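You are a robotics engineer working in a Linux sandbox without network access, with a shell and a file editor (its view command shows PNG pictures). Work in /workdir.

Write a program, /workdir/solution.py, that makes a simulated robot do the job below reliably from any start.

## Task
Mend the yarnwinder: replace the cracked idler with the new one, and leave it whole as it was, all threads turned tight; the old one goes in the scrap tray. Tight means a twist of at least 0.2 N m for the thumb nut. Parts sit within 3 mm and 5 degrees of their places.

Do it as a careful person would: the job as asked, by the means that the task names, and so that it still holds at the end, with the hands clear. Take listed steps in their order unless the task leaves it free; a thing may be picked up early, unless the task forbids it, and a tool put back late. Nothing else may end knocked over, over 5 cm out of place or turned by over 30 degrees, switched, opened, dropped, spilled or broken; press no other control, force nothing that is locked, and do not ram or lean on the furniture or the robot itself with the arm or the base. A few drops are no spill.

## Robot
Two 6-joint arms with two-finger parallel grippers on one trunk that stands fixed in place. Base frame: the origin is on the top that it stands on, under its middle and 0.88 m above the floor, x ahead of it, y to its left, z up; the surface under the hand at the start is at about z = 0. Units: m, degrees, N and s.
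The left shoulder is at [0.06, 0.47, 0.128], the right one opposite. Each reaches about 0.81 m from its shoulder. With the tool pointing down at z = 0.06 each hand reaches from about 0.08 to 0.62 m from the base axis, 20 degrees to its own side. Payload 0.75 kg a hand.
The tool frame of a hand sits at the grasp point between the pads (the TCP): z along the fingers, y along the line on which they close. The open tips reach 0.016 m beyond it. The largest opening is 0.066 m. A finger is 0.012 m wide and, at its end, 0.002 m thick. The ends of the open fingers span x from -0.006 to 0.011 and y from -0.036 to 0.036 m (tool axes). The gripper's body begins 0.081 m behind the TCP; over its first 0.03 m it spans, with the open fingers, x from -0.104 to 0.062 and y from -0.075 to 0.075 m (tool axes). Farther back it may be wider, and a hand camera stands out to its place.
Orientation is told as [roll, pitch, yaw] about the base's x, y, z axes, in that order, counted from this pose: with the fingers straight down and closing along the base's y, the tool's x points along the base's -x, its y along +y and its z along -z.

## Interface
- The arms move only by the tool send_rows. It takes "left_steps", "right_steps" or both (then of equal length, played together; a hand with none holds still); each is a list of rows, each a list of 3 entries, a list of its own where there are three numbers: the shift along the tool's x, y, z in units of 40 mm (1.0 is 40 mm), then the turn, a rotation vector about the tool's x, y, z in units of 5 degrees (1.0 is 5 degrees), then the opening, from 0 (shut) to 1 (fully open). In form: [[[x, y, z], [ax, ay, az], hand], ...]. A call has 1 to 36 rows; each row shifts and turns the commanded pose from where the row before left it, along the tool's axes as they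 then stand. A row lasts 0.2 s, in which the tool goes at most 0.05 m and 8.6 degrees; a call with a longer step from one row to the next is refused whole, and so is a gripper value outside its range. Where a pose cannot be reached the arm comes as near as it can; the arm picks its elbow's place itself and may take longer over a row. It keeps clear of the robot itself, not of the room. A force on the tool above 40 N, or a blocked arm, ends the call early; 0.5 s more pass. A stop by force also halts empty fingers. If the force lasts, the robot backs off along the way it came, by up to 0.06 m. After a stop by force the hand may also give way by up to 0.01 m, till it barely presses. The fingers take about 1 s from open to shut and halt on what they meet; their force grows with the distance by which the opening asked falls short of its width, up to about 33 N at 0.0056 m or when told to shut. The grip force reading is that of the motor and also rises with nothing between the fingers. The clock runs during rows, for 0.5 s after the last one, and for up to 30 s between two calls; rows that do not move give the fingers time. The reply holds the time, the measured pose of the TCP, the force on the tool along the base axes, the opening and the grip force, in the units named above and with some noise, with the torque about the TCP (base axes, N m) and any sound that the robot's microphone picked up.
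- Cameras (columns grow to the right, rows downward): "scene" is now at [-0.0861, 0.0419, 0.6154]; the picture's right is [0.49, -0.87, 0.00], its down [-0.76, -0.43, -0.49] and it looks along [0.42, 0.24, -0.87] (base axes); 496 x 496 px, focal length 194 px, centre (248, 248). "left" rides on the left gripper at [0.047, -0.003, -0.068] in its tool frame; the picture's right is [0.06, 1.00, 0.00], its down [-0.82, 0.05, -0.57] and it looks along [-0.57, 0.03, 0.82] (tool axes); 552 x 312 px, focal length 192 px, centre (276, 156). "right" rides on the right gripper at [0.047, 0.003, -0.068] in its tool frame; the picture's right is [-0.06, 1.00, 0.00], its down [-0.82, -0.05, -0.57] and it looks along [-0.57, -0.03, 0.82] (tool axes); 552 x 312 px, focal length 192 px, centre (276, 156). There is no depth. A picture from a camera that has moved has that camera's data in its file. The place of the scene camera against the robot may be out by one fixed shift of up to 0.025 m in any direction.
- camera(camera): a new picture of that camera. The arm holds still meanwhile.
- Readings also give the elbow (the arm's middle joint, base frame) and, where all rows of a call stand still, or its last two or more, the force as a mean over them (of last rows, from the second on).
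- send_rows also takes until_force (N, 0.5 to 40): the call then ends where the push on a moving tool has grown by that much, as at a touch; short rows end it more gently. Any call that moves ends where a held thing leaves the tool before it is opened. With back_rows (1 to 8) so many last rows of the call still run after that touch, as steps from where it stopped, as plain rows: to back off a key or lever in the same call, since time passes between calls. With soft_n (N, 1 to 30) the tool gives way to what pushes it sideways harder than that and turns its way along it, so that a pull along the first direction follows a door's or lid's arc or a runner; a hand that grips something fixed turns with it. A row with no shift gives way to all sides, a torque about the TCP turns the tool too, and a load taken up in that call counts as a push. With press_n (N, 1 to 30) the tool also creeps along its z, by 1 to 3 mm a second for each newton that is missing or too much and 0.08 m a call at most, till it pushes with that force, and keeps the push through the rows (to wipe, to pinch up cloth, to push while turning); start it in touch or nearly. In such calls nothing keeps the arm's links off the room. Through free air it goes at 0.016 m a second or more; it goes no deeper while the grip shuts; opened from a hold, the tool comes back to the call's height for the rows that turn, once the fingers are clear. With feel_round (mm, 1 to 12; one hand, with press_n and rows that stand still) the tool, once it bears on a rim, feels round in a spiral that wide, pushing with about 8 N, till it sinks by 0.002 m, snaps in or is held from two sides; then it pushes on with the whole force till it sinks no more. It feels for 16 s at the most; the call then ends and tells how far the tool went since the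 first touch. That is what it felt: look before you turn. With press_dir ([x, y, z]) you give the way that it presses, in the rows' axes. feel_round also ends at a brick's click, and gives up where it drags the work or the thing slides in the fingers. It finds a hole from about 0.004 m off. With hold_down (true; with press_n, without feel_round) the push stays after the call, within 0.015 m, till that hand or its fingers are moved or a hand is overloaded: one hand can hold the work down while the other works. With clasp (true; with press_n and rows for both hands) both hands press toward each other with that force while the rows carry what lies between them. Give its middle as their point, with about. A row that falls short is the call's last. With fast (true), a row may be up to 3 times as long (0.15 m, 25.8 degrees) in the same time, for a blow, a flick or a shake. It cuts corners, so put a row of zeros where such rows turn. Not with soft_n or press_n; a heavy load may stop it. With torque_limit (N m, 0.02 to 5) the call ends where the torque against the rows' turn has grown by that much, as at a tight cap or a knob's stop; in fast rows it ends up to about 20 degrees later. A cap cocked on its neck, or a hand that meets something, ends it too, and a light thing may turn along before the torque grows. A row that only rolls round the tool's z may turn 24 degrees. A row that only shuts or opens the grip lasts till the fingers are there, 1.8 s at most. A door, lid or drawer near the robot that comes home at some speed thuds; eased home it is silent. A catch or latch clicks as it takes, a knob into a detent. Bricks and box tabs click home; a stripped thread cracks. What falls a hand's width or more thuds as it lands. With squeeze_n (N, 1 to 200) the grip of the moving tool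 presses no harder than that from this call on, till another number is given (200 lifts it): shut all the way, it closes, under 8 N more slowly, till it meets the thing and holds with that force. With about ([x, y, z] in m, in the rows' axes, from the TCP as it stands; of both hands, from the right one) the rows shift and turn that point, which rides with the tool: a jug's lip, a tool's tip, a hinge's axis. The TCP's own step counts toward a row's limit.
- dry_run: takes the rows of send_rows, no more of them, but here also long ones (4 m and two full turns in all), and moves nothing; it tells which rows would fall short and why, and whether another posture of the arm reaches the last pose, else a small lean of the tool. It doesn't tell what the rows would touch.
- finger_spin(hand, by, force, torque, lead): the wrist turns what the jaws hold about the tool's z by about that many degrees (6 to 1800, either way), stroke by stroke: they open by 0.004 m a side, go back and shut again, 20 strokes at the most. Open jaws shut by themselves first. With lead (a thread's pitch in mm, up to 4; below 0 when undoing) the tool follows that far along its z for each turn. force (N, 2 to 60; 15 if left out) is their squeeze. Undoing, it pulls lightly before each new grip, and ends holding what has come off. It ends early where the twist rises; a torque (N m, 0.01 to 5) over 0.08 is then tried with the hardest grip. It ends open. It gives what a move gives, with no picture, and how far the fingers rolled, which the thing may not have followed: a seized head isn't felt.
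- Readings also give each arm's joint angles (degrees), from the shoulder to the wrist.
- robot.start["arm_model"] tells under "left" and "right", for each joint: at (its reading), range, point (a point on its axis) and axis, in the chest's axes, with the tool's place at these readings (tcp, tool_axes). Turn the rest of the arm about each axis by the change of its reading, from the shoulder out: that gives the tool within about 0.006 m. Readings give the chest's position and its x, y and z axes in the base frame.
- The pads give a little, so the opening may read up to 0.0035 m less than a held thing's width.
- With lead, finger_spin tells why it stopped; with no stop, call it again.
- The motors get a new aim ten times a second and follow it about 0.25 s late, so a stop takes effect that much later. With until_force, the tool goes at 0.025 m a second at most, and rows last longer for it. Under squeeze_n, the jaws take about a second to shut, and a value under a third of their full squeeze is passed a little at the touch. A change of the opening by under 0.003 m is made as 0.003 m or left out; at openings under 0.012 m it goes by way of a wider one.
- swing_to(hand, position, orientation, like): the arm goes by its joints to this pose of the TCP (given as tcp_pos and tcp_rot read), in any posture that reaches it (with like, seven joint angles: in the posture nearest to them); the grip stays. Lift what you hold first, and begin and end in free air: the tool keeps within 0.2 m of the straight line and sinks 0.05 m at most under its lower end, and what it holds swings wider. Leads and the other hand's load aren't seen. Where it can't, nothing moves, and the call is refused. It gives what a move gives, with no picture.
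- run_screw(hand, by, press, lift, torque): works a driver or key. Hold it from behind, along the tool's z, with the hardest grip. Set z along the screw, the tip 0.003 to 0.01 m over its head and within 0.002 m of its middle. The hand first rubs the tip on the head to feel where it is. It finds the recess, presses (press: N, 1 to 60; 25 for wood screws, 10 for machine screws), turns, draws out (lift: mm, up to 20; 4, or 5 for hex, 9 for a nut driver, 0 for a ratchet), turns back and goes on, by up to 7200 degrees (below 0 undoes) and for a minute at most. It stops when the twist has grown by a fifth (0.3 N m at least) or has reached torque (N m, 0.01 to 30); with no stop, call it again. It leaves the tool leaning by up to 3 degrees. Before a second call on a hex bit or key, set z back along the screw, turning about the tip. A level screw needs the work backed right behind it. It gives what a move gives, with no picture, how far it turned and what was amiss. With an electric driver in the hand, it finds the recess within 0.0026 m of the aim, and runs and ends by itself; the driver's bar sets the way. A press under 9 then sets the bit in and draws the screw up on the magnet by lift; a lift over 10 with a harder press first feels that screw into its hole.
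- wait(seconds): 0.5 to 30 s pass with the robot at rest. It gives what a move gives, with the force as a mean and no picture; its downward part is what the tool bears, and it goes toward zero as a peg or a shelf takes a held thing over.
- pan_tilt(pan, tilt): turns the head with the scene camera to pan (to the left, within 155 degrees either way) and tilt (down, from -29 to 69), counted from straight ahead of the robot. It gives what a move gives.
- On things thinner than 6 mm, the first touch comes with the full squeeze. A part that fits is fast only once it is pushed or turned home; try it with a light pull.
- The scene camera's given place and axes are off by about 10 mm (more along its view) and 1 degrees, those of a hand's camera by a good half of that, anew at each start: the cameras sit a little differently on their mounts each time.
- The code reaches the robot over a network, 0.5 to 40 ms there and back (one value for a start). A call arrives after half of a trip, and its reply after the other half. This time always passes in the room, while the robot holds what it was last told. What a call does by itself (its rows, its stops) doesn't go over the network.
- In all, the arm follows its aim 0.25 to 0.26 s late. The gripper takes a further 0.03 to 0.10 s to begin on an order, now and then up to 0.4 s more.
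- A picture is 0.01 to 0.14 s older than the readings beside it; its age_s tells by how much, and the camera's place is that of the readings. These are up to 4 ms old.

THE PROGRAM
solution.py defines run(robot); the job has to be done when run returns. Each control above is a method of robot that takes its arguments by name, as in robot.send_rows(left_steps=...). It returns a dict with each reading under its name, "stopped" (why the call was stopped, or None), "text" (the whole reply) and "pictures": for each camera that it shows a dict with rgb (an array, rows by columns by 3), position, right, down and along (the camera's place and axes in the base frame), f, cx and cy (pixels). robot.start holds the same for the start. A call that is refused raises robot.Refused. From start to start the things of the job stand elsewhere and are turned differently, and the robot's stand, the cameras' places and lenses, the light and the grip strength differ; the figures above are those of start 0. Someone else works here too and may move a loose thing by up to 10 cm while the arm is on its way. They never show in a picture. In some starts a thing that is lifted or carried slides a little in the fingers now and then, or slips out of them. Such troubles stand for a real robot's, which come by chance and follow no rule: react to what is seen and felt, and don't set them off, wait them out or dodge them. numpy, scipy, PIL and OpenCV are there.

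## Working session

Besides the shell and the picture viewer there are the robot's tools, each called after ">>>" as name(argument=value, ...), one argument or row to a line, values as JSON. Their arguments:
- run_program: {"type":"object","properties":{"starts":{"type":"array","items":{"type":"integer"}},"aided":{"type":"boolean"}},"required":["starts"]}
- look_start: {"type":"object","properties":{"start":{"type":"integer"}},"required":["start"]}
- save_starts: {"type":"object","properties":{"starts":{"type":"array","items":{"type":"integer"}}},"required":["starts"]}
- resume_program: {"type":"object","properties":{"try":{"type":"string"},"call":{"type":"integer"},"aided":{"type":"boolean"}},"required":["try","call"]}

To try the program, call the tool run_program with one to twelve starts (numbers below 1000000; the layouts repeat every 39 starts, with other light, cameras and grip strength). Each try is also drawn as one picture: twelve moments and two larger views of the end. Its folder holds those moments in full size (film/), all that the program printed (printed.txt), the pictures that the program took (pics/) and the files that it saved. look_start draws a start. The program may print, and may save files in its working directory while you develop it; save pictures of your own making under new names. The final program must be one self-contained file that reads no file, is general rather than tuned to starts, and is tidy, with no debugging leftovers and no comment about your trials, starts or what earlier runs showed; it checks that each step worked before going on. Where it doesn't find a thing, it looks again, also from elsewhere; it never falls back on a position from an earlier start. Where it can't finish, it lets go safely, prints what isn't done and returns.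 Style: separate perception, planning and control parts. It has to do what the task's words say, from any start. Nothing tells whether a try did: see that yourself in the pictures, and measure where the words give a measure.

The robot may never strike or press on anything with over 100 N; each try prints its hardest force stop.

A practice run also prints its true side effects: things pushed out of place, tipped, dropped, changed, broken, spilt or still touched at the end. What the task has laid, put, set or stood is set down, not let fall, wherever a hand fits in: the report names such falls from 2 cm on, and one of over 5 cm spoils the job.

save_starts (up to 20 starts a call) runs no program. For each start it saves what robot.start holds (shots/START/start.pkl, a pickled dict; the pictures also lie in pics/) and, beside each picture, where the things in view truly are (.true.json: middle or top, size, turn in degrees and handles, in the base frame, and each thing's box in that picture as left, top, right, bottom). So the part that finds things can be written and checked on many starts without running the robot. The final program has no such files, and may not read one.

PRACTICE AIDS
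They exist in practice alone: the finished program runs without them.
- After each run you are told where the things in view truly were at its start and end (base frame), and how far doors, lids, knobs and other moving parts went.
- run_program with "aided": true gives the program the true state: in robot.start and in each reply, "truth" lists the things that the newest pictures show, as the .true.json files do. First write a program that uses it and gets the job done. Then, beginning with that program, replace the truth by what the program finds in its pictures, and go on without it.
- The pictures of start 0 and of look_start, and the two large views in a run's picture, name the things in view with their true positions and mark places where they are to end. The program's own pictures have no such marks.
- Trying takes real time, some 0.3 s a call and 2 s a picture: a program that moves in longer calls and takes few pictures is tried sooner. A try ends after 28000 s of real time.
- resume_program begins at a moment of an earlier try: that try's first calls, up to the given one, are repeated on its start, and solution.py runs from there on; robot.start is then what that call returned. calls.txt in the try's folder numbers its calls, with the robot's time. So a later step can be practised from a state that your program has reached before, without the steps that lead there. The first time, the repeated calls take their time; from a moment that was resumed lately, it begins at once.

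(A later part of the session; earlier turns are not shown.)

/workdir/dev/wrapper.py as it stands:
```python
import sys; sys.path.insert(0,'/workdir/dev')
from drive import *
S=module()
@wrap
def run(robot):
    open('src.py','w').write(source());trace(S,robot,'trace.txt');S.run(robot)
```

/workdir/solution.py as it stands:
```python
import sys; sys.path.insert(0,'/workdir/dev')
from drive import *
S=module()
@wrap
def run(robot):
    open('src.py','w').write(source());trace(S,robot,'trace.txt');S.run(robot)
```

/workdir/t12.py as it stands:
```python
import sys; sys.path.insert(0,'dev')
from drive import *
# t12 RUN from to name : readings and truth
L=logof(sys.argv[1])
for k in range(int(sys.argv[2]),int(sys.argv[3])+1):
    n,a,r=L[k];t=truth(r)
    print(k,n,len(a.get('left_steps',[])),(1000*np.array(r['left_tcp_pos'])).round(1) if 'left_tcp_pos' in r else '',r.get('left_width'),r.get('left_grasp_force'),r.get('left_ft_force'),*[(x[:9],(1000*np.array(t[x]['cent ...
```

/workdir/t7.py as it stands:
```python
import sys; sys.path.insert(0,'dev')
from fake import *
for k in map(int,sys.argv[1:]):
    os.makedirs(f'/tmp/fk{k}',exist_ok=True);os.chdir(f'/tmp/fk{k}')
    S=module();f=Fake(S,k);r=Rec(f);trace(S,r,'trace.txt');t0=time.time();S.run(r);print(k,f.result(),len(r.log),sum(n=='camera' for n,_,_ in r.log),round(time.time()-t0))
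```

View /workdir/v/a.png

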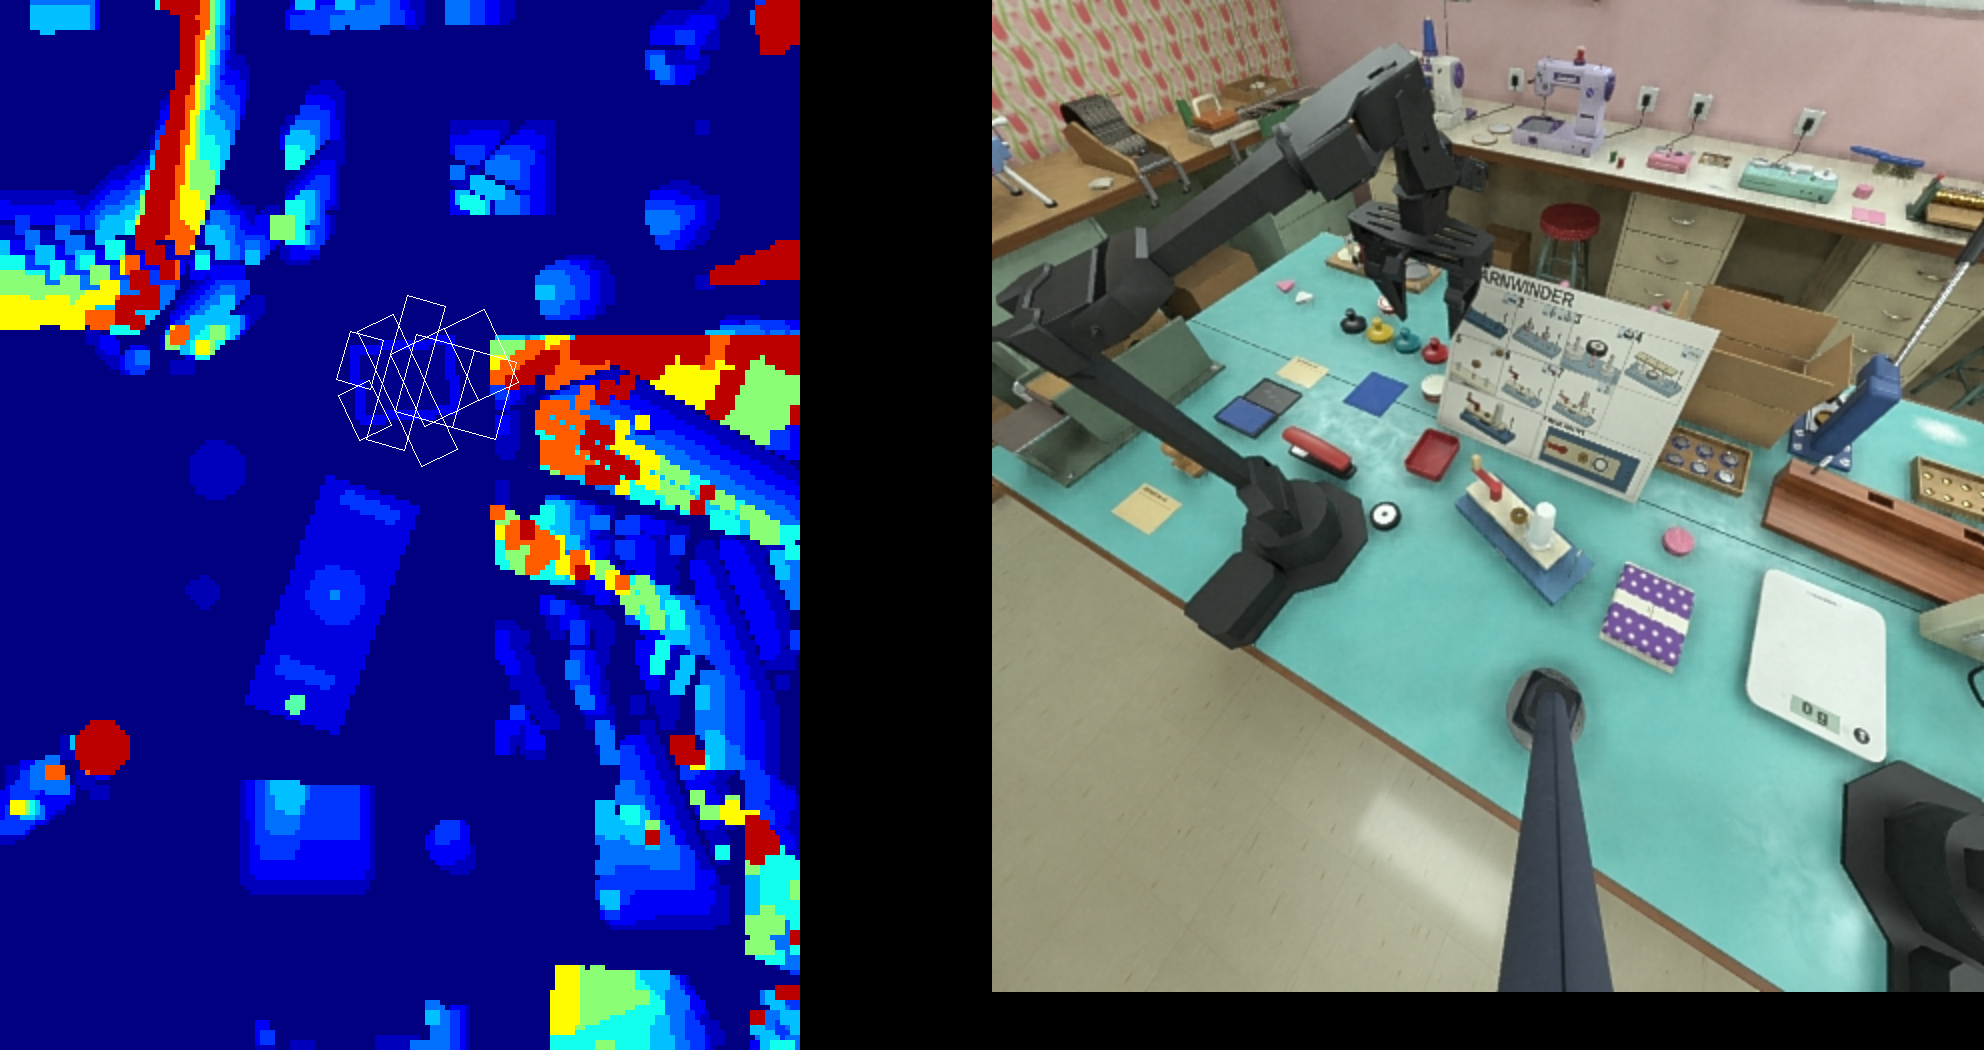

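```bash
cd /workdir; nproc; (OMP_NUM_THREADS=1 python3 t7.py 175 102 2>&1 | tail -8); cp dev/wrapper.py solution.py
```

```text
2
[439] The nut is tight at a reading of 0.49 N m.
[468] The yarnwinder is mended.
175 nut:base55 cover:base0 old idler:tray4 new idler:base27 tight 0.37 crank 0.0 470 74 43
[437] The nut is tight at a reading of 0.46 N m.
[466] The yarnwinder is mended.
102 nut:base55 cover:base0 old idler:tray4 new idler:base27 tight 0.34 crank 0.0 468 75 41
```

>>> run_program(
  starts=[175,102,160,200,201,202,203,204,205,206,207,208],
  aided=true,
)

```text
start 175: the program ran to its end; ended at 861 s after 525 calls; force stops 0; side effects: none; picture: runs/045_start175/film.png
truly, at the start (base frame, m): yarnwinder base middle [0.211, 0.079, 0.059], turned -69.0 degrees; drive wheel middle [0.187, 0.14, 0.043], turned -69.0 degrees; new idler middle [0.211, 0.285, 0.008], turned -68.0 degrees; wheel cover middle [0.205, 0.094, 0.051], turned -69.0 degrees; thumb nut middle [0.207, 0.089, 0.062], turned -69.0 degrees; winder crank middle [0.179, 0.162, 0.087], turned -69.0 degrees; winding cone middle [0.224, 0.046, 0.099], turned -69.0 degrees; cracked idler middle [0.207, 0.089, 0.035], turned -69.0 degrees; scrap tray top [0.369, 0.307, 0.004], turned -84.0 degrees; bag sealer plug middle [0.393, -0.57, 0.085], turned -90.0 degrees; stapler arm middle [0.25, 0.499, 0.041], turned to -0.0 degrees (shut 0.0, open 9.0); stapler middle [0.25, 0.5, 0.016], turned -90.0 degrees; kitchen scale tare button middle [0.214, -0.425, 0.019], slid to -0.0 (shut 0.0, open 0.002); scrap tray middle [0.369, 0.307, 0.014], turned -84.0 degrees; kitchen scale middle [0.3, -0.37, 0.009], turned -90.0 degrees; mount board card middle [0.45, 0.52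, 0.002], turned -90.0 degrees
truly, at the end (base frame, m): yarnwinder base middle [0.211, 0.08, 0.059], turned -69.0 degrees; wheel cover middle [0.206, 0.095, 0.05], turned -69.0 degrees; thumb nut middle [0.207, 0.089, 0.062], turned -176.0 degrees; winder crank middle [0.179, 0.162, 0.087], turned -69.0 degrees; winding cone middle [0.225, 0.046, 0.099], turned -53.0 degrees; cracked idler middle [0.369, 0.305, 0.012], turned -9.0 degrees; scrap tray top [0.371, 0.307, 0.004], turned -84.0 degrees; bag sealer plug middle [0.393, -0.57, 0.085], turned -90.0 degrees; scrap tray middle [0.371, 0.307, 0.014], turned -84.0 degrees; kitchen scale tare button middle [0.214, -0.425, 0.019], slid to -0.0 (shut 0.0, open 0.002); kitchen scale middle [0.3, -0.37, 0.009], turned -90.0 degrees; stapler arm middle [0.25, 0.499, 0.041], turned to -0.0 degrees (shut 0.0, open 9.0); stapler middle [0.25, 0.5, 0.016], turned -90.0 degrees; yarnwinder leaflet middle [0.53, 0.145, 0.133], turned -90.0 degrees; bag sealer cord middle [0.256, -0.704, 0.007]; carded fat quarter middle [0.25, -0.14, 0.008], turned 0.0 degrees
truly, parts that move: stapler arm turns from 0 (shut) to 9 (open) degrees: -0 at the start, -0 to -0 on the way, -0 at the end; kitchen scale tare button slides from 0 (shut) to 2 (open) mm: -0 at the start, -0 to -0 on the way, -0 at the end
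[226] Beginning anew, because the cover slipped out of the fingers.
[491] The nut is tight at a reading of 0.47 N m.
[524] The yarnwinder is mended.

start 102: the program ran to its end; ended at 812 s after 470 calls; force stops 0; side effects: none; picture: runs/045_start102/film.png
truly, at the start (base frame, m): yarnwinder base middle [0.243, 0.101, 0.059], turned -115.0 degrees; new idler middle [0.213, 0.318, 0.008], turned -110.0 degrees; wheel cover middle [0.25, 0.116, 0.051], turned -115.0 degrees; thumb nut middle [0.248, 0.111, 0.062], turned -115.0 degrees; winder crank middle [0.281, 0.182, 0.087], turned -115.0 degrees; winding cone middle [0.228, 0.069, 0.099], turned -115.0 degrees; scrap tray top [0.32, 0.318, 0.004], turned -89.0 degrees; bag sealer plug middle [0.393, -0.57, 0.085], turned -90.0 degrees; kitchen scale tare button middle [0.214, -0.425, 0.019], slid to -0.0 (shut 0.0, open 0.002); kitchen scale middle [0.3, -0.37, 0.009], turned -90.0 degrees; scrap tray middle [0.32, 0.318, 0.014], turned -89.0 degrees; stapler arm middle [0.25, 0.499, 0.041], turned to -0.0 degrees (shut 0.0, open 9.0); stapler middle [0.25, 0.5, 0.016], turned -90.0 degrees; bag sealer cord middle [0.256, -0.704, 0.007]; yarnwinder leaflet middle [0.53, 0.145, 0.133], turned -90.0 degrees; weaving frame base middle [0.561, -0.453, 0.053], turned -89.0 degrees
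truly, at the end (base frame, m): yarnwinder base middle [0.243, 0.102, 0.059], turned -115.0 degrees; wheel cover middle [0.25, 0.116, 0.05], turned -115.0 degrees; thumb nut middle [0.248, 0.111, 0.062], turned 131.0 degrees; winder crank middle [0.281, 0.181, 0.087], turned -116.0 degrees; winding cone middle [0.228, 0.069, 0.099], turned -116.0 degrees; cracked idler middle [0.32, 0.318, 0.012], turned 1.0 degrees; scrap tray top [0.321, 0.317, 0.004], turned -89.0 degrees; scrap tray middle [0.321, 0.317, 0.014], turned -89.0 degrees; bag sealer plug middle [0.393, -0.57, 0.085], turned -90.0 degrees; yarnwinder leaflet middle [0.53, 0.145, 0.133], turned -90.0 degrees; kitchen scale tare button middle [0.214, -0.425, 0.019], slid to -0.0 (shut 0.0, open 0.002); kitchen scale middle [0.3, -0.37, 0.009], turned -90.0 degrees; stapler arm middle [0.25, 0.499, 0.041], turned to -0.0 degrees (shut 0.0, open 9.0); stapler middle [0.25, 0.5, 0.016], turned -90.0 degrees; bag sealer cord middle [0.256, -0.704, 0.007]; mount board card middle [0.45, 0.52, 0.002], turned -90.0 degrees
truly, parts that move: kitchen scale tare button slides from 0 (shut) to 2 (open) mm: -0 at the start, -0 to -0 on the way, -0 at the end; stapler arm turns from 0 (shut) to 9 (open) degrees: -0 at the start, -0 to -0 on the way, -0 at the end
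[435] The nut is tight at a reading of 0.55 N m.
[469] The yarnwinder is mended.

start 160: the program ran to its end; ended at 874 s after 516 calls; force stops 0; side effects: none; picture: runs/045_start160/film.png
truly, at the start (base frame, m): yarnwinder base middle [0.206, 0.15, 0.059], turned -158.0 degrees; new idler middle [0.225, 0.334, 0.008], turned -75.0 degrees; wheel cover middle [0.221, 0.156, 0.051], turned -158.0 degrees; winder crank middle [0.288, 0.184, 0.087], turned -158.0 degrees; winding cone middle [0.173, 0.136, 0.099], turned -158.0 degrees; scrap tray top [0.35, 0.309, 0.004], turned -94.0 degrees; bag sealer plug middle [0.393, -0.57, 0.085], turned -90.0 degrees; scrap tray middle [0.35, 0.309, 0.014], turned -94.0 degrees; stapler arm middle [0.25, 0.499, 0.041], turned to -0.0 degrees (shut 0.0, open 9.0); paste pot middle [0.51, 0.4, 0.015], turned -90.0 degrees; mount board card middle [0.45, 0.52, 0.002], turned -90.0 degrees; stapler middle [0.25, 0.5, 0.016], turned -90.0 degrees; kitchen scale middle [0.3, -0.37, 0.009], turned -90.0 degrees; yarnwinder leaflet middle [0.53, 0.145, 0.133], turned -90.0 degrees; pattern weight middle [0.62, 0.47, 0.023], turned 90.0 degrees; pattern weight middle [0.62, 0.55, 0.023], turned 90.0 degrees
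truly, at the end (base frame, m): yarnwinder base middle [0.206, 0.15, 0.059], turned -157.0 degrees; wheel cover middle [0.221, 0.156, 0.05], turned -157.0 degrees; thumb nut middle [0.216, 0.154, 0.062], turned 55.0 degrees; winder crank middle [0.289, 0.185, 0.087], turned -158.0 degrees; winding cone middle [0.173, 0.136, 0.099], turned -152.0 degrees; cracked idler middle [0.35, 0.307, 0.012], turned -120.0 degrees; scrap tray top [0.351, 0.308, 0.004], turned -94.0 degrees; scrap tray middle [0.351, 0.308, 0.014], turned -94.0 degrees; yarnwinder leaflet middle [0.53, 0.145, 0.133], turned -90.0 degrees; bag sealer plug middle [0.393, -0.57, 0.085], turned -90.0 degrees; kitchen scale middle [0.3, -0.37, 0.009], turned -90.0 degrees; paste pot middle [0.51, 0.4, 0.015], turned -90.0 degrees; stapler arm middle [0.25, 0.499, 0.041], turned to -0.0 degrees (shut 0.0, open 9.0); stapler middle [0.25, 0.5, 0.016], turned -90.0 degrees; bag sealer cord middle [0.256, -0.704, 0.007]; carded fat quarter middle [0.25, -0.14, 0.008], turned 0.0 degrees
truly, parts that move: stapler arm turns from 0 (shut) to 9 (open) degrees: -0 at the start, -0 to -0 on the way, -0 at the end; bag sealer arm turns from 20 (shut) to 0 (open) degrees: 20 at the start, 20 to 20 on the way, 20 at the end
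[294] Beginning anew, because the nut slipped out of the fingers.
[472] The nut is tight at a reading of 0.45 N m.
[479] Beginning anew, because the old idler is not where it was.
[515] The yarnwinder is mended.

start 200: the program ran to its end; ended at 824 s after 496 calls; force stops 0; side effects: none; picture: runs/045_start200/film.png
truly, at the start (base frame, m): yarnwinder base middle [0.139, 0.136, 0.059], turned -83.0 degrees; new idler middle [0.219, 0.31, 0.008], turned -72.0 degrees; wheel cover middle [0.137, 0.151, 0.051], turned -83.0 degrees; thumb nut middle [0.138, 0.146, 0.062], turned -83.0 degrees; winder crank middle [0.129, 0.224, 0.087], turned -83.0 degrees; winding cone middle [0.143, 0.1, 0.099], turned -83.0 degrees; scrap tray top [0.332, 0.344, 0.004], turned -99.0 degrees; bag sealer plug middle [0.393, -0.57, 0.085], turned -90.0 degrees; stapler arm middle [0.25, 0.499, 0.041], turned to -0.0 degrees (shut 0.0, open 9.0); scrap tray middle [0.332, 0.344, 0.014], turned -99.0 degrees; stapler middle [0.25, 0.5, 0.016], turned -90.0 degrees; paste pot middle [0.51, 0.4, 0.015], turned -90.0 degrees; kitchen scale tare button middle [0.214, -0.425, 0.019], slid to -0.0 (shut 0.0, open 0.002); mount board card middle [0.45, 0.52, 0.002], turned -90.0 degrees; kitchen scale middle [0.3, -0.37, 0.009], turned -90.0 degrees; yarnwinder leaflet middle [0.53, 0.145, 0.133], turned -90.0 degrees
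truly, at the end (base frame, m): yarnwinder base middle [0.139, 0.136, 0.059], turned -83.0 degrees; wheel cover middle [0.138, 0.151, 0.05], turned -83.0 degrees; thumb nut middle [0.138, 0.146, 0.062], turned 170.0 degrees; winder crank middle [0.129, 0.223, 0.087], turned -84.0 degrees; winding cone middle [0.144, 0.1, 0.099], turned -83.0 degrees; cracked idler middle [0.333, 0.342, 0.012], turned -9.0 degrees; scrap tray top [0.333, 0.344, 0.004], turned -99.0 degrees; bag sealer plug middle [0.393, -0.57, 0.085], turned -90.0 degrees; scrap tray middle [0.333, 0.344, 0.014], turned -99.0 degrees; kitchen scale tare button middle [0.214, -0.425, 0.019], slid to -0.0 (shut 0.0, open 0.002); stapler arm middle [0.25, 0.499, 0.041], turned to -0.0 degrees (shut 0.0, open 9.0); kitchen scale middle [0.3, -0.37, 0.009], turned -90.0 degrees; stapler middle [0.25, 0.5, 0.016], turned -90.0 degrees; bag sealer cord middle [0.256, -0.704, 0.007]; weaving frame base middle [0.546, -0.435, 0.053], turned -88.0 degrees; yarnwinder leaflet middle [0.53, 0.145, 0.133], turned -90.0 degrees
truly, parts that move: stapler arm turns from 0 (shut) to 9 (open) degrees: -0 at the start, -0 to -0 on the way, -0 at the end; kitchen scale tare button slides from 0 (shut) to 2 (open) mm: -0 at the start, -0 to -0 on the way, -0 at the end
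[463] The nut is tight at a reading of 0.46 N m.
[495] The yarnwinder is mended.

start 201: the program ran to its end; ended at 811 s after 475 calls; force stops 0; side effects: none; picture: runs/045_start201/film.png
truly, at the start (base frame, m): yarnwinder base middle [0.218, 0.072, 0.059], turned -44.0 degrees; spindle wheel middle [0.244, 0.048, 0.043], turned -44.0 degrees; new idler middle [0.237, 0.339, 0.008], turned -78.0 degrees; wheel cover middle [0.206, 0.084, 0.051], turned -44.0 degrees; thumb nut middle [0.211, 0.08, 0.062], turned -44.0 degrees; winder crank middle [0.154, 0.134, 0.087], turned -44.0 degrees; winding cone middle [0.244, 0.048, 0.099], turned -44.0 degrees; scrap tray top [0.353, 0.35, 0.004], turned -87.0 degrees; bag sealer plug middle [0.393, -0.57, 0.085], turned -90.0 degrees; stapler arm middle [0.25, 0.499, 0.041], turned to -0.0 degrees (shut 0.0, open 9.0); scrap tray middle [0.353, 0.35, 0.014], turned -87.0 degrees; stapler middle [0.25, 0.5, 0.016], turned -90.0 degrees; kitchen scale tare button middle [0.214, -0.425, 0.019], slid to -0.0 (shut 0.0, open 0.002); kitchen scale middle [0.3, -0.37, 0.009], turned -90.0 degrees; paste pot middle [0.51, 0.4, 0.015], turned -90.0 degrees; mount board card middle [0.45, 0.52, 0.002], turned -90.0 degrees
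truly, at the end (base frame, m): yarnwinder base middle [0.218, 0.072, 0.059], turned -44.0 degrees; wheel cover middle [0.207, 0.083, 0.05], turned -44.0 degrees; thumb nut middle [0.211, 0.079, 0.062], turned 170.0 degrees; winder crank middle [0.154, 0.132, 0.087], turned -41.0 degrees; winding cone middle [0.245, 0.047, 0.099], turned -42.0 degrees; cracked idler middle [0.357, 0.349, 0.012], turned -103.0 degrees; scrap tray top [0.355, 0.349, 0.004], turned -87.0 degrees; bag sealer plug middle [0.393, -0.57, 0.085], turned -90.0 degrees; kitchen scale tare button middle [0.214, -0.425, 0.019], slid to -0.0 (shut 0.0, open 0.002); kitchen scale middle [0.3, -0.37, 0.009], turned -90.0 degrees; scrap tray middle [0.355, 0.349, 0.014], turned -87.0 degrees; carded fat quarter middle [0.25, -0.14, 0.008], turned 0.0 degrees; bag sealer cord middle [0.256, -0.704, 0.007]; stapler arm middle [0.25, 0.499, 0.041], turned to -0.0 degrees (shut 0.0, open 9.0); stapler middle [0.25, 0.5, 0.016], turned -90.0 degrees; yarnwinder leaflet middle [0.53, 0.145, 0.133], turned -90.0 degrees
truly, parts that move: stapler arm turns from 0 (shut) to 9 (open) degrees: -0 at the start, -0 to -0 on the way, -0 at the end; kitchen scale tare button slides from 0 (shut) to 2 (open) mm: -0 at the start, -0 to -0 on the way, -0 at the end
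[445] The nut is tight at a reading of 0.46 N m.
[474] The yarnwinder is mended.

start 202: the program ran to its end; ended at 804 s after 499 calls; force stops 0; side effects: none; picture: runs/045_start202/film.png
truly, at the start (base frame, m): yarnwinder base middle [0.303, 0.101, 0.059], turned -95.0 degrees; drive wheel middle [0.309, 0.166, 0.043], turned -95.0 degrees; new idler middle [0.208, 0.311, 0.008], turned -105.0 degrees; wheel cover middle [0.304, 0.117, 0.051], turned -95.0 degrees; thumb nut middle [0.304, 0.112, 0.062], turned -95.0 degrees; winder crank middle [0.311, 0.189, 0.087], turned -95.0 degrees; winding cone middle [0.3, 0.065, 0.099], turned -95.0 degrees; cracked idler middle [0.304, 0.112, 0.035], turned -95.0 degrees; scrap tray top [0.339, 0.328, 0.004], turned -95.0 degrees; bag sealer plug middle [0.393, -0.57, 0.085], turned -90.0 degrees; kitchen scale tare button middle [0.214, -0.425, 0.019], slid to -0.0 (shut 0.0, open 0.002); kitchen scale middle [0.3, -0.37, 0.009], turned -90.0 degrees; stapler arm middle [0.25, 0.499, 0.041], turned to -0.0 degrees (shut 0.0, open 9.0); scrap tray middle [0.339, 0.328, 0.014], turned -95.0 degrees; stapler middle [0.25, 0.5, 0.016], turned -90.0 degrees; bag sealer cord middle [0.256, -0.704, 0.007]
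truly, at the end (base frame, m): yarnwinder base middle [0.303, 0.101, 0.059], turned -95.0 degrees; drive wheel middle [0.309, 0.166, 0.043], turned -94.0 degrees; new idler middle [0.305, 0.112, 0.035], turned -60.0 degrees; wheel cover middle [0.305, 0.117, 0.05], turned -95.0 degrees; thumb nut middle [0.304, 0.111, 0.062], turned 176.0 degrees; winder crank middle [0.311, 0.19, 0.087], turned -94.0 degrees; winding cone middle [0.3, 0.065, 0.099], turned -93.0 degrees; cracked idler middle [0.342, 0.328, 0.012], turned 9.0 degrees; scrap tray top [0.341, 0.328, 0.004], turned -96.0 degrees; scrap tray middle [0.341, 0.328, 0.014], turned -96.0 degrees; yarnwinder leaflet middle [0.53, 0.145, 0.133], turned -90.0 degrees; bag sealer plug middle [0.393, -0.57, 0.085], turned -90.0 degrees; kitchen scale tare button middle [0.214, -0.425, 0.019], slid to -0.0 (shut 0.0, open 0.002); kitchen scale middle [0.3, -0.37, 0.009], turned -90.0 degrees; stapler arm middle [0.25, 0.499, 0.041], turned to -0.0 degrees (shut 0.0, open 9.0); stapler middle [0.25, 0.5, 0.016], turned -90.0 degrees
truly, parts that move: kitchen scale tare button slides from 0 (shut) to 2 (open) mm: -0 at the start, -0 to -0 on the way, -0 at the end; stapler arm turns from 0 (shut) to 9 (open) degrees: -0 at the start, -0 to -0 on the way, -0 at the end
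[469] The nut is tight at a reading of 0.46 N m.
[498] The yarnwinder is mended.

start 203: the program ran to its end; ended at 824 s after 487 calls; force stops 0; side effects: none; picture: runs/045_start203/film.png
truly, at the start (base frame, m): yarnwinder base middle [0.236, 0.108, 0.059], turned -67.0 degrees; drive wheel middle [0.211, 0.168, 0.043], turned -67.0 degrees; new idler middle [0.218, 0.314, 0.008], turned -79.0 degrees; wheel cover middle [0.23, 0.123, 0.051], turned -67.0 degrees; thumb nut middle [0.232, 0.118, 0.062], turned -67.0 degrees; winder crank middle [0.201, 0.19, 0.087], turned -67.0 degrees; winding cone middle [0.251, 0.075, 0.099], turned -67.0 degrees; cracked idler middle [0.232, 0.118, 0.035], turned -67.0 degrees; scrap tray top [0.341, 0.352, 0.004], turned 66.0 degrees; bag sealer plug middle [0.393, -0.57, 0.085], turned -90.0 degrees; kitchen scale tare button middle [0.214, -0.425, 0.019], slid to -0.0 (shut 0.0, open 0.002); stapler arm middle [0.25, 0.499, 0.041], turned to -0.0 degrees (shut 0.0, open 9.0); kitchen scale middle [0.3, -0.37, 0.009], turned -90.0 degrees; stapler middle [0.25, 0.5, 0.016], turned -90.0 degrees; scrap tray middle [0.341, 0.352, 0.014], turned 66.0 degrees; mount board card middle [0.45, 0.52, 0.002], turned -90.0 degrees
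truly, at the end (base frame, m): yarnwinder base middle [0.236, 0.108, 0.059], turned -67.0 degrees; drive wheel middle [0.211, 0.168, 0.043], turned -65.0 degrees; new idler middle [0.232, 0.118, 0.035], turned -11.0 degrees; wheel cover middle [0.231, 0.123, 0.05], turned -67.0 degrees; thumb nut middle [0.232, 0.118, 0.062], turned -73.0 degrees; winder crank middle [0.201, 0.189, 0.087], turned -65.0 degrees; winding cone middle [0.251, 0.075, 0.099], turned -68.0 degrees; cracked idler middle [0.342, 0.353, 0.012], turned -24.0 degrees; scrap tray top [0.341, 0.352, 0.004], turned 65.0 degrees; bag sealer plug middle [0.393, -0.57, 0.085], turned -90.0 degrees; scrap tray middle [0.341, 0.352, 0.014], turned 65.0 degrees; kitchen scale tare button middle [0.214, -0.425, 0.019], slid to -0.0 (shut 0.0, open 0.002); kitchen scale middle [0.3, -0.37, 0.009], turned -90.0 degrees; stapler arm middle [0.25, 0.499, 0.041], turned to -0.0 degrees (shut 0.0, open 9.0); stapler middle [0.25, 0.5, 0.016], turned -90.0 degrees; yarnwinder leaflet middle [0.53, 0.145, 0.133], turned -90.0 degrees
truly, parts that move: kitchen scale tare button slides from 0 (shut) to 2 (open) mm: -0 at the start, -0 to -0 on the way, -0 at the end; stapler arm turns from 0 (shut) to 9 (open) degrees: -0 at the start, -0 to -0 on the way, -0 at the end
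[269] Beginning anew, because the nut is not where it was.
[454] The nut is tight at a reading of 0.48 N m.
[486] The yarnwinder is mended.

start 204: the program ran to its end; ended at 809 s after 488 calls; force stops 0; side effects: none; picture: runs/045_start204/film.png
truly, at the start (base frame, m): yarnwinder base middle [0.168, 0.069, 0.059], turned -108.0 degrees; new idler middle [0.233, 0.33, 0.008], turned -101.0 degrees; wheel cover middle [0.173, 0.084, 0.051], turned -108.0 degrees; thumb nut middle [0.172, 0.079, 0.062], turned -108.0 degrees; winder crank middle [0.196, 0.153, 0.087], turned -108.0 degrees; winding cone middle [0.157, 0.035, 0.099], turned -108.0 degrees; scrap tray top [0.35, 0.268, 0.004], turned -129.0 degrees; bag sealer plug middle [0.393, -0.57, 0.085], turned -90.0 degrees; stapler arm middle [0.25, 0.499, 0.041], turned to -0.0 degrees (shut 0.0, open 9.0); stapler middle [0.25, 0.5, 0.016], turned -90.0 degrees; mount board card middle [0.45, 0.52, 0.002], turned -90.0 degrees; kitchen scale tare button middle [0.214, -0.425, 0.019], slid to -0.0 (shut 0.0, open 0.002); paste pot middle [0.51, 0.4, 0.015], turned -90.0 degrees; kitchen scale middle [0.3, -0.37, 0.009], turned -90.0 degrees; scrap tray middle [0.35, 0.268, 0.014], turned -129.0 degrees; pattern weight middle [0.62, 0.47, 0.023], turned 90.0 degrees
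truly, at the end (base frame, m): yarnwinder base middle [0.168, 0.07, 0.059], turned -108.0 degrees; wheel cover middle [0.173, 0.085, 0.05], turned -108.0 degrees; thumb nut middle [0.171, 0.08, 0.062], turned 148.0 degrees; winder crank middle [0.195, 0.154, 0.087], turned -108.0 degrees; winding cone middle [0.156, 0.036, 0.099], turned -110.0 degrees; cracked idler middle [0.351, 0.268, 0.012], turned -38.0 degrees; scrap tray top [0.351, 0.267, 0.004], turned -129.0 degrees; scrap tray middle [0.351, 0.267, 0.014], turned -129.0 degrees; bag sealer plug middle [0.393, -0.57, 0.085], turned -90.0 degrees; kitchen scale tare button middle [0.214, -0.425, 0.019], slid to -0.0 (shut 0.0, open 0.002); kitchen scale middle [0.3, -0.37, 0.009], turned -90.0 degrees; yarnwinder leaflet middle [0.53, 0.145, 0.133], turned -90.0 degrees; stapler arm middle [0.25, 0.499, 0.041], turned to -0.0 degrees (shut 0.0, open 9.0); stapler middle [0.25, 0.5, 0.016], turned -90.0 degrees; carded fat quarter middle [0.25, -0.14, 0.008], turned 0.0 degrees; bag sealer cord middle [0.256, -0.704, 0.007]
truly, parts that move: stapler arm turns from 0 (shut) to 9 (open) degrees: -0 at the start, -0 to -0 on the way, -0 at the end; kitchen scale tare button slides from 0 (shut) to 2 (open) mm: -0 at the start, -0 to -0 on the way, -0 at the end; bag sealer arm turns from 20 (shut) to 0 (open) degrees: 20 at the start, 20 to 20 on the way, 20 at the end
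[457] The nut is tight at a reading of 0.45 N m.
[487] The yarnwinder is mended.

start 205: the program ran to its end; ended at 817 s after 464 calls; force stops 0; side effects: none; picture: runs/045_start205/film.png
truly, at the start (base frame, m): yarnwinder base middle [0.225, 0.074, 0.059], turned -43.0 degrees; new idler middle [0.203, 0.29, 0.008], turned -84.0 degrees; wheel cover middle [0.214, 0.085, 0.051], turned -43.0 degrees; thumb nut middle [0.218, 0.081, 0.062], turned -43.0 degrees; winder crank middle [0.161, 0.135, 0.087], turned -43.0 degrees; winding cone middle [0.252, 0.049, 0.099], turned -43.0 degrees; scrap tray top [0.334, 0.334, 0.004], turned -112.0 degrees; bag sealer plug middle [0.393, -0.57, 0.085], turned -90.0 degrees; stapler arm middle [0.25, 0.499, 0.041], turned to -0.0 degrees (shut 0.0, open 9.0); kitchen scale tare button middle [0.214, -0.425, 0.019], slid to -0.0 (shut 0.0, open 0.002); kitchen scale middle [0.3, -0.37, 0.009], turned -90.0 degrees; stapler middle [0.25, 0.5, 0.016], turned -90.0 degrees; scrap tray middle [0.334, 0.334, 0.014], turned -112.0 degrees; mount board card middle [0.45, 0.52, 0.002], turned -90.0 degrees; paste pot middle [0.51, 0.4, 0.015], turned -90.0 degrees; bag sealer cord middle [0.256, -0.704, 0.007]
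truly, at the end (base frame, m): yarnwinder base middle [0.225, 0.075, 0.059], turned -43.0 degrees; wheel cover middle [0.214, 0.086, 0.05], turned -43.0 degrees; thumb nut middle [0.217, 0.082, 0.062], turned 124.0 degrees; winder crank middle [0.161, 0.136, 0.087], turned -44.0 degrees; winding cone middle [0.251, 0.05, 0.099], turned -43.0 degrees; cracked idler middle [0.334, 0.335, 0.012], turned 142.0 degrees; scrap tray top [0.336, 0.333, 0.004], turned -112.0 degrees; bag sealer plug middle [0.393, -0.57, 0.085], turned -90.0 degrees; kitchen scale tare button middle [0.214, -0.425, 0.019], slid to -0.0 (shut 0.0, open 0.002); kitchen scale middle [0.3, -0.37, 0.009], turned -90.0 degrees; scrap tray middle [0.336, 0.333, 0.014], turned -112.0 degrees; carded fat quarter middle [0.25, -0.14, 0.008], turned 0.0 degrees; bag sealer cord middle [0.256, -0.704, 0.007]; weaving frame base middle [0.544, -0.442, 0.053], turned -88.0 degrees; stapler arm middle [0.25, 0.499, 0.041], turned to -0.0 degrees (shut 0.0, open 9.0); stapler middle [0.25, 0.5, 0.016], turned -90.0 degrees
truly, parts that move: stapler arm turns from 0 (shut) to 9 (open) degrees: -0 at the start, -0 to -0 on the way, -0 at the end; kitchen scale tare button slides from 0 (shut) to 2 (open) mm: -0 at the start, -0 to -0 on the way, -0 at the end
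[431] The nut is tight at a reading of 0.53 N m.
[463] The yarnwinder is mended.

start 206: the program ran to its end; ended at 839 s after 536 calls; force stops 0; side effects: none; picture: runs/045_start206/film.png
truly, at the start (base frame, m): yarnwinder base middle [0.283, 0.011, 0.059], turned -82.0 degrees; new idler middle [0.212, 0.275, 0.008], turned -75.0 degrees; wheel cover middle [0.281, 0.027, 0.051], turned -82.0 degrees; thumb nut middle [0.282, 0.022, 0.062], turned -82.0 degrees; winder crank middle [0.272, 0.099, 0.087], turned -82.0 degrees; winding cone middle [0.288, -0.025, 0.099], turned -82.0 degrees; scrap tray top [0.343, 0.209, 0.004], turned 80.0 degrees; scrap tray middle [0.343, 0.209, 0.014], turned 80.0 degrees; yarnwinder leaflet middle [0.53, 0.095, 0.133], turned -90.0 degrees; carded fat quarter middle [0.25, -0.19, 0.008], turned 0.0 degrees; rolled tape measure middle [0.39, -0.2, 0.009], turned 90.0 degrees; paste pot middle [0.51, 0.35, 0.015], turned -90.0 degrees; stapler arm middle [0.25, 0.449, 0.041], turned to -0.0 degrees (shut 0.0, open 9.0); stapler middle [0.25, 0.45, 0.016], turned -90.0 degrees; button blank middle [0.566, -0.153, 0.009], turned 90.0 degrees; button blank middle [0.566, -0.2, 0.009], turned 90.0 degrees
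truly, at the end (base frame, m): yarnwinder base middle [0.283, 0.012, 0.059], turned -83.0 degrees; wheel cover middle [0.281, 0.027, 0.05], turned -82.0 degrees; thumb nut middle [0.281, 0.022, 0.062], turned -37.0 degrees; winder crank middle [0.271, 0.099, 0.087], turned -82.0 degrees; winding cone middle [0.288, -0.024, 0.099], turned -80.0 degrees; cracked idler middle [0.341, 0.209, 0.012], turned -10.0 degrees; scrap tray top [0.345, 0.207, 0.004], turned 80.0 degrees; scrap tray middle [0.345, 0.207, 0.014], turned 80.0 degrees; yarnwinder leaflet middle [0.53, 0.095, 0.133], turned -90.0 degrees; kitchen scale middle [0.3, -0.42, 0.009], turned -90.0 degrees; kitchen scale tare button middle [0.214, -0.475, 0.019], slid to -0.0 (shut 0.0, open 0.002); bag sealer plug middle [0.393, -0.62, 0.085], turned -90.0 degrees; stapler arm middle [0.25, 0.449, 0.041], turned to -0.0 degrees (shut 0.0, open 9.0); stapler middle [0.25, 0.45, 0.016], turned -90.0 degrees; carded fat quarter middle [0.25, -0.19, 0.008], turned 0.0 degrees; paste pot middle [0.51, 0.35, 0.015], turned -90.0 degrees
truly, parts that move: stapler arm turns from 0 (shut) to 9 (open) degrees: -0 at the start, -0 to -0 on the way, -0 at the end; kitchen scale tare button slides from 0 (shut) to 2 (open) mm: -0 at the start, -0 to -0 on the way, -0 at the end
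[500] The nut is tight at a reading of 0.45 N m.
[535] The yarnwinder is mended.

start 207: the program ran to its end; ended at 819 s after 480 calls; force stops 0; side effects: none; picture: runs/045_start207/film.png
truly, at the start (base frame, m): yarnwinder base middle [0.171, 0.091, 0.059], turned -111.0 degrees; new idler middle [0.243, 0.298, 0.008], turned -80.0 degrees; wheel cover middle [0.177, 0.106, 0.051], turned -111.0 degrees; thumb nut middle [0.174, 0.101, 0.062], turned -111.0 degrees; winder crank middle [0.203, 0.173, 0.087], turned -111.0 degrees; winding cone middle [0.158, 0.057, 0.099], turned -111.0 degrees; scrap tray top [0.351, 0.269, 0.004], turned -166.0 degrees; bag sealer plug middle [0.393, -0.57, 0.085], turned -90.0 degrees; stapler arm middle [0.25, 0.499, 0.041], turned to -0.0 degrees (shut 0.0, open 9.0); stapler middle [0.25, 0.5, 0.016], turned -90.0 degrees; mount board card middle [0.45, 0.52, 0.002], turned -90.0 degrees; kitchen scale tare button middle [0.214, -0.425, 0.019], slid to -0.0 (shut 0.0, open 0.002); kitchen scale middle [0.3, -0.37, 0.009], turned -90.0 degrees; paste pot middle [0.51, 0.4, 0.015], turned -90.0 degrees; scrap tray middle [0.351, 0.269, 0.014], turned -166.0 degrees; ink pad middle [0.3, 0.71, 0.008], turned -90.0 degrees
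truly, at the end (base frame, m): yarnwinder base middle [0.171, 0.092, 0.059], turned -111.0 degrees; wheel cover middle [0.177, 0.107, 0.05], turned -111.0 degrees; thumb nut middle [0.174, 0.101, 0.062], turned 154.0 degrees; winder crank middle [0.203, 0.175, 0.087], turned -111.0 degrees; winding cone middle [0.158, 0.058, 0.099], turned -112.0 degrees; cracked idler middle [0.354, 0.268, 0.012], turned -90.0 degrees; scrap tray top [0.353, 0.269, 0.004], turned -165.0 degrees; scrap tray middle [0.353, 0.269, 0.014], turned -165.0 degrees; bag sealer plug middle [0.393, -0.57, 0.085], turned -90.0 degrees; kitchen scale tare button middle [0.214, -0.425, 0.019], slid to -0.0 (shut 0.0, open 0.002); kitchen scale middle [0.3, -0.37, 0.009], turned -90.0 degrees; yarnwinder leaflet middle [0.53, 0.145, 0.133], turned -90.0 degrees; stapler arm middle [0.25, 0.499, 0.041], turned to -0.0 degrees (shut 0.0, open 9.0); stapler middle [0.25, 0.5, 0.016], turned -90.0 degrees; weaving frame base middle [0.539, -0.429, 0.053], turned -88.0 degrees; bag sealer cord middle [0.256, -0.704, 0.007]
truly, parts that move: stapler arm turns from 0 (shut) to 9 (open) degrees: -0 at the start, -0 to -0 on the way, -0 at the end; kitchen scale tare button slides from 0 (shut) to 2 (open) mm: -0 at the start, -0 to -0 on the way, -0 at the end
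[446] The nut is tight at a reading of 0.48 N m.
[479] The yarnwinder is mended.

start 208: the program ran to its end; ended at 768 s after 469 calls; force stops 0; side effects: none; picture: runs/045_start208/film.png
truly, at the start (base frame, m): yarnwinder base middle [0.177, 0.067, 0.059], turned -104.0 degrees; new idler middle [0.22, 0.29, 0.008], turned -81.0 degrees; wheel cover middle [0.181, 0.083, 0.051], turned -104.0 degrees; thumb nut middle [0.18, 0.077, 0.062], turned -104.0 degrees; winder crank middle [0.199, 0.153, 0.087], turned -104.0 degrees; winding cone middle [0.169, 0.032, 0.099], turned -104.0 degrees; scrap tray top [0.351, 0.316, 0.004], turned -17.0 degrees; bag sealer plug middle [0.393, -0.62, 0.085], turned -90.0 degrees; kitchen scale middle [0.3, -0.42, 0.009], turned -90.0 degrees; kitchen scale tare button middle [0.214, -0.475, 0.019], slid to -0.0 (shut 0.0, open 0.002); stapler arm middle [0.25, 0.449, 0.041], turned to -0.0 degrees (shut 0.0, open 9.0); stapler middle [0.25, 0.45, 0.016], turned -90.0 degrees; scrap tray middle [0.351, 0.316, 0.014], turned -17.0 degrees; weaving frame base middle [0.556, -0.466, 0.053], turned -88.0 degrees; mount board card middle [0.45, 0.47, 0.002], turned -90.0 degrees; rolled tape measure middle [0.39, -0.2, 0.009], turned 90.0 degrees
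truly, at the end (base frame, m): yarnwinder base middle [0.177, 0.068, 0.059], turned -104.0 degrees; wheel cover middle [0.181, 0.084, 0.05], turned -104.0 degrees; thumb nut middle [0.18, 0.078, 0.062], turned -179.0 degrees; winder crank middle [0.199, 0.155, 0.087], turned -103.0 degrees; winding cone middle [0.168, 0.033, 0.099], turned -108.0 degrees; scrap tray middle [0.354, 0.315, 0.014], turned -18.0 degrees; bag sealer plug middle [0.393, -0.62, 0.085], turned -90.0 degrees; kitchen scale middle [0.3, -0.42, 0.009], turned -90.0 degrees; kitchen scale tare button middle [0.214, -0.475, 0.019], slid to -0.0 (shut 0.0, open 0.002); stapler arm middle [0.25, 0.449, 0.041], turned to -0.0 degrees (shut 0.0, open 9.0); stapler middle [0.25, 0.45, 0.016], turned -90.0 degrees; yarnwinder leaflet middle [0.53, 0.095, 0.133], turned -90.0 degrees; weaving frame base middle [0.556, -0.466, 0.053], turned -88.0 degrees; rolled tape measure middle [0.39, -0.2, 0.009], turned 90.0 degrees; carded fat quarter middle [0.25, -0.19, 0.008], turned 0.0 degrees; bag sealer cord middle [0.256, -0.754, 0.007]
truly, parts that move: kitchen scale tare button slides from 0 (shut) to 2 (open) mm: -0 at the start, -0 to -0 on the way, -0 at the end; stapler arm turns from 0 (shut) to 9 (open) degrees: -0 at the start, -0 to -0 on the way, -0 at the end
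[440] The nut is tight at a reading of 0.53 N m.
[468] The yarnwinder is mended.
```

```bash
cd /workdir; tail -8 runs/045_start208/trace.txt | cut -c1-330; python3 t12.py 045_start208 455 469 "cracked idler" "scrap tray" | cut -c1-220; grep -n -B12 -A25 "slipped" runs/045_start175/trace.txt | cut -c1-250
```

```text
[463]   push miss [-0.6  0.7 -2. ] held z 
[464]   look tray OK old140/180 tra98/103 han150/158 ag [0.54] d [-1.3  0.3  0.5  0.2] tcp [-0.2  2.9 51.2 89.9  1.7]
[464] STEP set_crank clock None real 3905 yarbas[177,68,59]y-104t0 newidl[180,78,35]y135t0 whecov[181,84,50]y-104t0 thunut[180,78,62]y-179t0 wincra[199,155,87]y-103t2 wincon[168,33,99]y-108t0 craidl[353,315,12]y-102t0 scrtra[354,315,14]y-18t0
[464]   route to [ 206.4  186.5  170.  -103.3    0. ] z 63 134 170 170 rows 10 14
[467]   look base OK bas140/173 cov92/94 cra45/45 con38/42 nut21/31 new0/0 han144/158 ag [0.73] d [ 1.3 -0.4 -0.4 -0.2] tcp [-111.8   -0.2  171.3    0.1    0.1] nut 55.77 crank 0.5
[468]   look base OK bas139/173 cov96/97 cra43/45 con37/42 nut22/31 new0/0 han144/158 ag [0.73] d [ 0.1  0.  -0.   0. ] tcp [-111.8   -0.1  171.3    0.1    0.1] nut 55.64 crank 0.6
[468] PRINT The yarnwinder is mended. yarbas[177,68,59]y-104t0 newidl[180,78,35]y135t0 whecov[181,84,50]y-104t0 thunut[180,78,62]y-179t0 wincra[199,155,87]y-103t2 wincon[168,33,99]y-108t0 craidl[353,315,12]y-102t0 scrtra[354,315,14]y-18t0
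[469]   push miss [-0.3  0.1 -2.7] held z 
455 send_rows 3 [351.  310.1  93. ] 0.0486 32.7 [-0.1, -1.3, -9.2] ('cracked i', [352.0, 314.0, 83.0], -106.0) ('scrap tra', [352.0, 315.0, 14.0], -18.0)
456 camera 0  None None None ('cracked i', [352.0, 314.0, 83.0], -106.0) ('scrap tra', [352.0, 315.0, 14.0], -18.0)
457 send_rows 3 [350.8 311.3  58.1] 0.0486 32.0 [0.6, -0.9, 6.0] ('cracked i', [352.0, 315.0, 48.0], -107.0) ('scrap tra', [352.0, 315.0, 14.0], -18.0)
458 camera 0  None None None ('cracked i', [352.0, 315.0, 48.0], -107.0) ('scrap tra', [352.0, 315.0, 14.0], -18.0)
459 send_rows 7 [350.8 311.8  26.3] 0.0484 31.6 [2.0, -1.2, 5.6] ('cracked i', [352.0, 315.0, 16.0], -102.0) ('scrap tra', [352.0, 315.0, 14.0], -18.0)
460 send_rows 5 [351.6 311.7  22.5] 0.0484 31.9 [1.8, -1.5, 20.3] ('cracked i', [353.0, 315.0, 12.0], -102.0) ('scrap tra', [353.0, 315.0, 14.0], -18.0)
461 send_rows 1 [351.8 311.6  22.8] 0.0484 31.5 [3.0, -2.7, 1.5] ('cracked i', [353.0, 315.0, 12.0], -102.0) ('scrap tra', [354.0, 315.0, 14.0], -18.0)
462 send_rows 4 [351.9 311.8  22.9] 0.0594 0.1 [1.7, -1.9, -1.6] ('cracked i', [353.0, 315.0, 12.0], -102.0) ('scrap tra', [354.0, 315.0, 14.0], -18.0)
463 send_rows 4 [352.5 310.9  49.8] 0.0594 0.1 [0.1, -1.1, -9.8] ('cracked i', [353.0, 315.0, 12.0], -102.0) ('scrap tra', [354.0, 315.0, 14.0], -18.0)
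464 camera 0  None None None ('cracked i', [353.0, 315.0, 12.0], -102.0) ('scrap tra', [354.0, 315.0, 14.0], -18.0)
465 send_rows 10 [353.5 310.3 168.7] 0.0594 0.0 [-0.6, -1.7, -8.2] ('cracked i', [353.0, 315.0, 12.0], -102.0) ('scrap tra', [354.0, 315.0, 14.0], -18.0)
466 send_rows 14 [204.4 183.1 169.2] 0.0594 0.0 [4.2, -5.8, -2.0] ('cracked i', [353.0, 315.0, 12.0], -102.0) ('scrap tra', [354.0, 315.0, 14.0], -18.0)
467 camera 0  None None None ('scrap tra', [354.0, 315.0, 14.0], -18.0)
468 camera 0  None None None ('scrap tra', [354.0, 315.0, 14.0], -18.0)
469 send_rows 7 [204.6 182.4 220.6] 0.0594 0.1 [1.3, -2.2, -7.8] ('scrap tra', [354.0, 315.0, 14.0], -18.0)
171-[204]   push miss [-0.3 -0.3 -2.1] held z 27.1
172-[207]   look base OK bas205/299 new166/206 han126/126 ag [0.71] d [ 0.4 -0.2 -0.1  0.1] tcp [ 2.3  0.1 46.8 -0.   1.4]
173-[207] STEP refit_works clock None real 2085 yarbas[211,79,59]y-69t0 newidl[207,89,35]y-69t0 whecov[366,297,49]y-63t0 thunut[329,139,7]y-148t0 wincra[333,362,88]y-63t0 wincon[390,246,99]y-62t5 craidl[377,62,8]y-38t0 scrtra[369,307,14]y-84t0
174-[207]   route to [353.9 304.8 160.2 -63.    0.6] z 58 126 171 171 171 rows 11 19
175-[210]   look cover OK cov86/88 cra10/10 con37/56 han124/130 ag [0.76] d [-0.7  0.1 -0.1  0.1] tcp [-11.5   0.7 162.8  -0.2   0.2] crank 0.0
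176-[211]   route to [354.3 305.3  85.1 -63.    0.9] z 149 85 rows 7
177-[213]   look cover OK cov110/123 cra12/12 con22/38 han121/130 ag [0.74] d [ 0.7 -0.1 -0.6 -0. ] tcp [-12.6   0.2  89.3   0.1   0.1] crank 0.0
178-[214]   settle [ 0.1  0.5 -0.8  0.1  0.1  0.1] droop [-0.1 -1.  -0.2 -0.  -0.2 -0. ]
179-[216]   look cover OK cov119/139 cra14/14 con10/21 han114/126 ag [0.72] d [ 0.2 -0.  -0.2 -0. ] tcp [-13.4  -0.2  62.   -0.2   0.2] crank 0.0
180-[221]   settle [-0.2 -0.2 -0.   0.   0.  -0. ] droop [-0.1 -1.  -0.1 -0.  -0.2  0. ]
181-[224]   push miss [-2.2  1.7 -2.9] held z 12.5
182-[225]   load cover cov106/128 cra14/14 con22/33 [ 10.4  -1.  -73.1   0.    2.1] w 54.0
183:[226] PRINT Beginning anew, because the cover slipped out of the fingers. yarbas[211,79,59]y-69t0 newidl[207,89,35]y-69t0 whecov[369,294,49]y-64t1 thunut[329,139,7]y-148t0 wincra[338,360,88]y-66t0 wincon[393,242,98]y-59t7 craidl[377,62,8]y-38t0 s
184-[228]   push miss [-0.7  0.6 -4.7] held z 
185-[228]   route to [339.2 343.3 160.  -62.9   0. ] z 121 160 rows 5 5
186-[231]   look cover OK cov96/101 cra41/54 con19/50 han126/131 ag [0.72] d [ 0.7 -1.6  0.2 -0.6] tcp [-54.7   1.5 164.    0.8   0.5] crank -0.1
187-[231]   route to [357.2 304.7 161.6 -63.5   0.5] z 164 rows 5
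188-[233]   look cover OK cov74/82 cra11/11 con22/53 han124/132 ag [0.75] d [ 0.3  0.2 -0.2  0. ] tcp [-12.7   0.3 163.2  -0.1   0.8] crank -0.1
189-[234]   route to [358.  304.1  86.5 -63.5   0.5] z 152 86 rows 7
190-[236]   look cover OK cov97/116 cra12/12 con16/36 han120/130 ag [0.72] d [ 0.4  0.3 -1.1  0. ] tcp [-11.8   0.6  89.    0.2   0.6] crank -0.1
191-[239]   settle [ 0.8  0.7  0.6 -0.   0.1 -0.2] droop [-0.1 -0.3 -0.2 -0.  -0.  -0. ]
192-[241]   look cover OK cov109/132 cra12/12 con14/23 han117/128 ag [0.72] d [ 0.3 -0.  -0.3 -0. ] tcp [-11.3   0.6  63.    0.2   0.3] crank -0.2
193-[244]   settle [-0.2  0.1 -0.3 -0.1 -0.1 -0.2] droop [-0.1 -0.3 -0.2 -0.   0.  -0. ]
194-[247]   push miss [-2.1  1.8 -2.9] held z 13.4
195-[248]   load cover cov104/138 cra12/12 con11/23 [ 12.2   0.1 -61.6  -0.2   0.2] w 53.3
196-[248]   route to [291.2 138.6 121.9 -68.2   0.2] z 86 97 78 122 rows 2 13 4
197-[252]   load cover cov122/142 cra12/12 con12/24 [ 12.3   0.1 -61.6  -0.2   0.2] w 53.3
198-[252]   look base OK bas40/45 new75/81 han117/128 ag [0.61] d [-0.8  0.3  2.1 -0.3] tcp [-10.7 102.3 118.3   0.7   0.5]
199-[252]   route to [198.1 102.4 112.1 -68.6   0.2] z 112 147 rows 9 3
200-[256]   roll 35.0 twist 0.1 lag -1.05 w 53.3
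201-[257]   load cover cov117/140 cra12/12 con14/25 [ 12.4   0.1 -61.6  -0.2   0.2] w 53.3
202-[257]   look base OK bas54/61 new0/0 han117/128 ag [0.47] d [ 1.1 -0.6  0.5  0.2] tcp [-13.1   2.9  88.8 -34.5   0.4]
203-[259]   load cover cov137/138 cra12/12 con11/23 [ 12.4   0.1 -61.6  -0.2   0.2] w 53.3
204-[259]   look base OK bas62/67 new0/0 han117/128 ag [0.68] d [-0.7  0.8 -0.1  0.2] tcp [-12.6   2.7  87.9  34.6   0.3]
205-[260]   roll 0.0 twist 0.04 lag -1.04 w 53.3
206-[265]   settle [-0.7  1.7 -0.8 -0.3 -0.1 -0. ] droop [-0.2 -0.2  0.3  0.4  0.1 -0.3]
207-[266]   push miss [-0.9  0.6 -2.5] held z 17.1
208-[267]   push miss [-1.6  0.5 -4.3] held z 13.4
```

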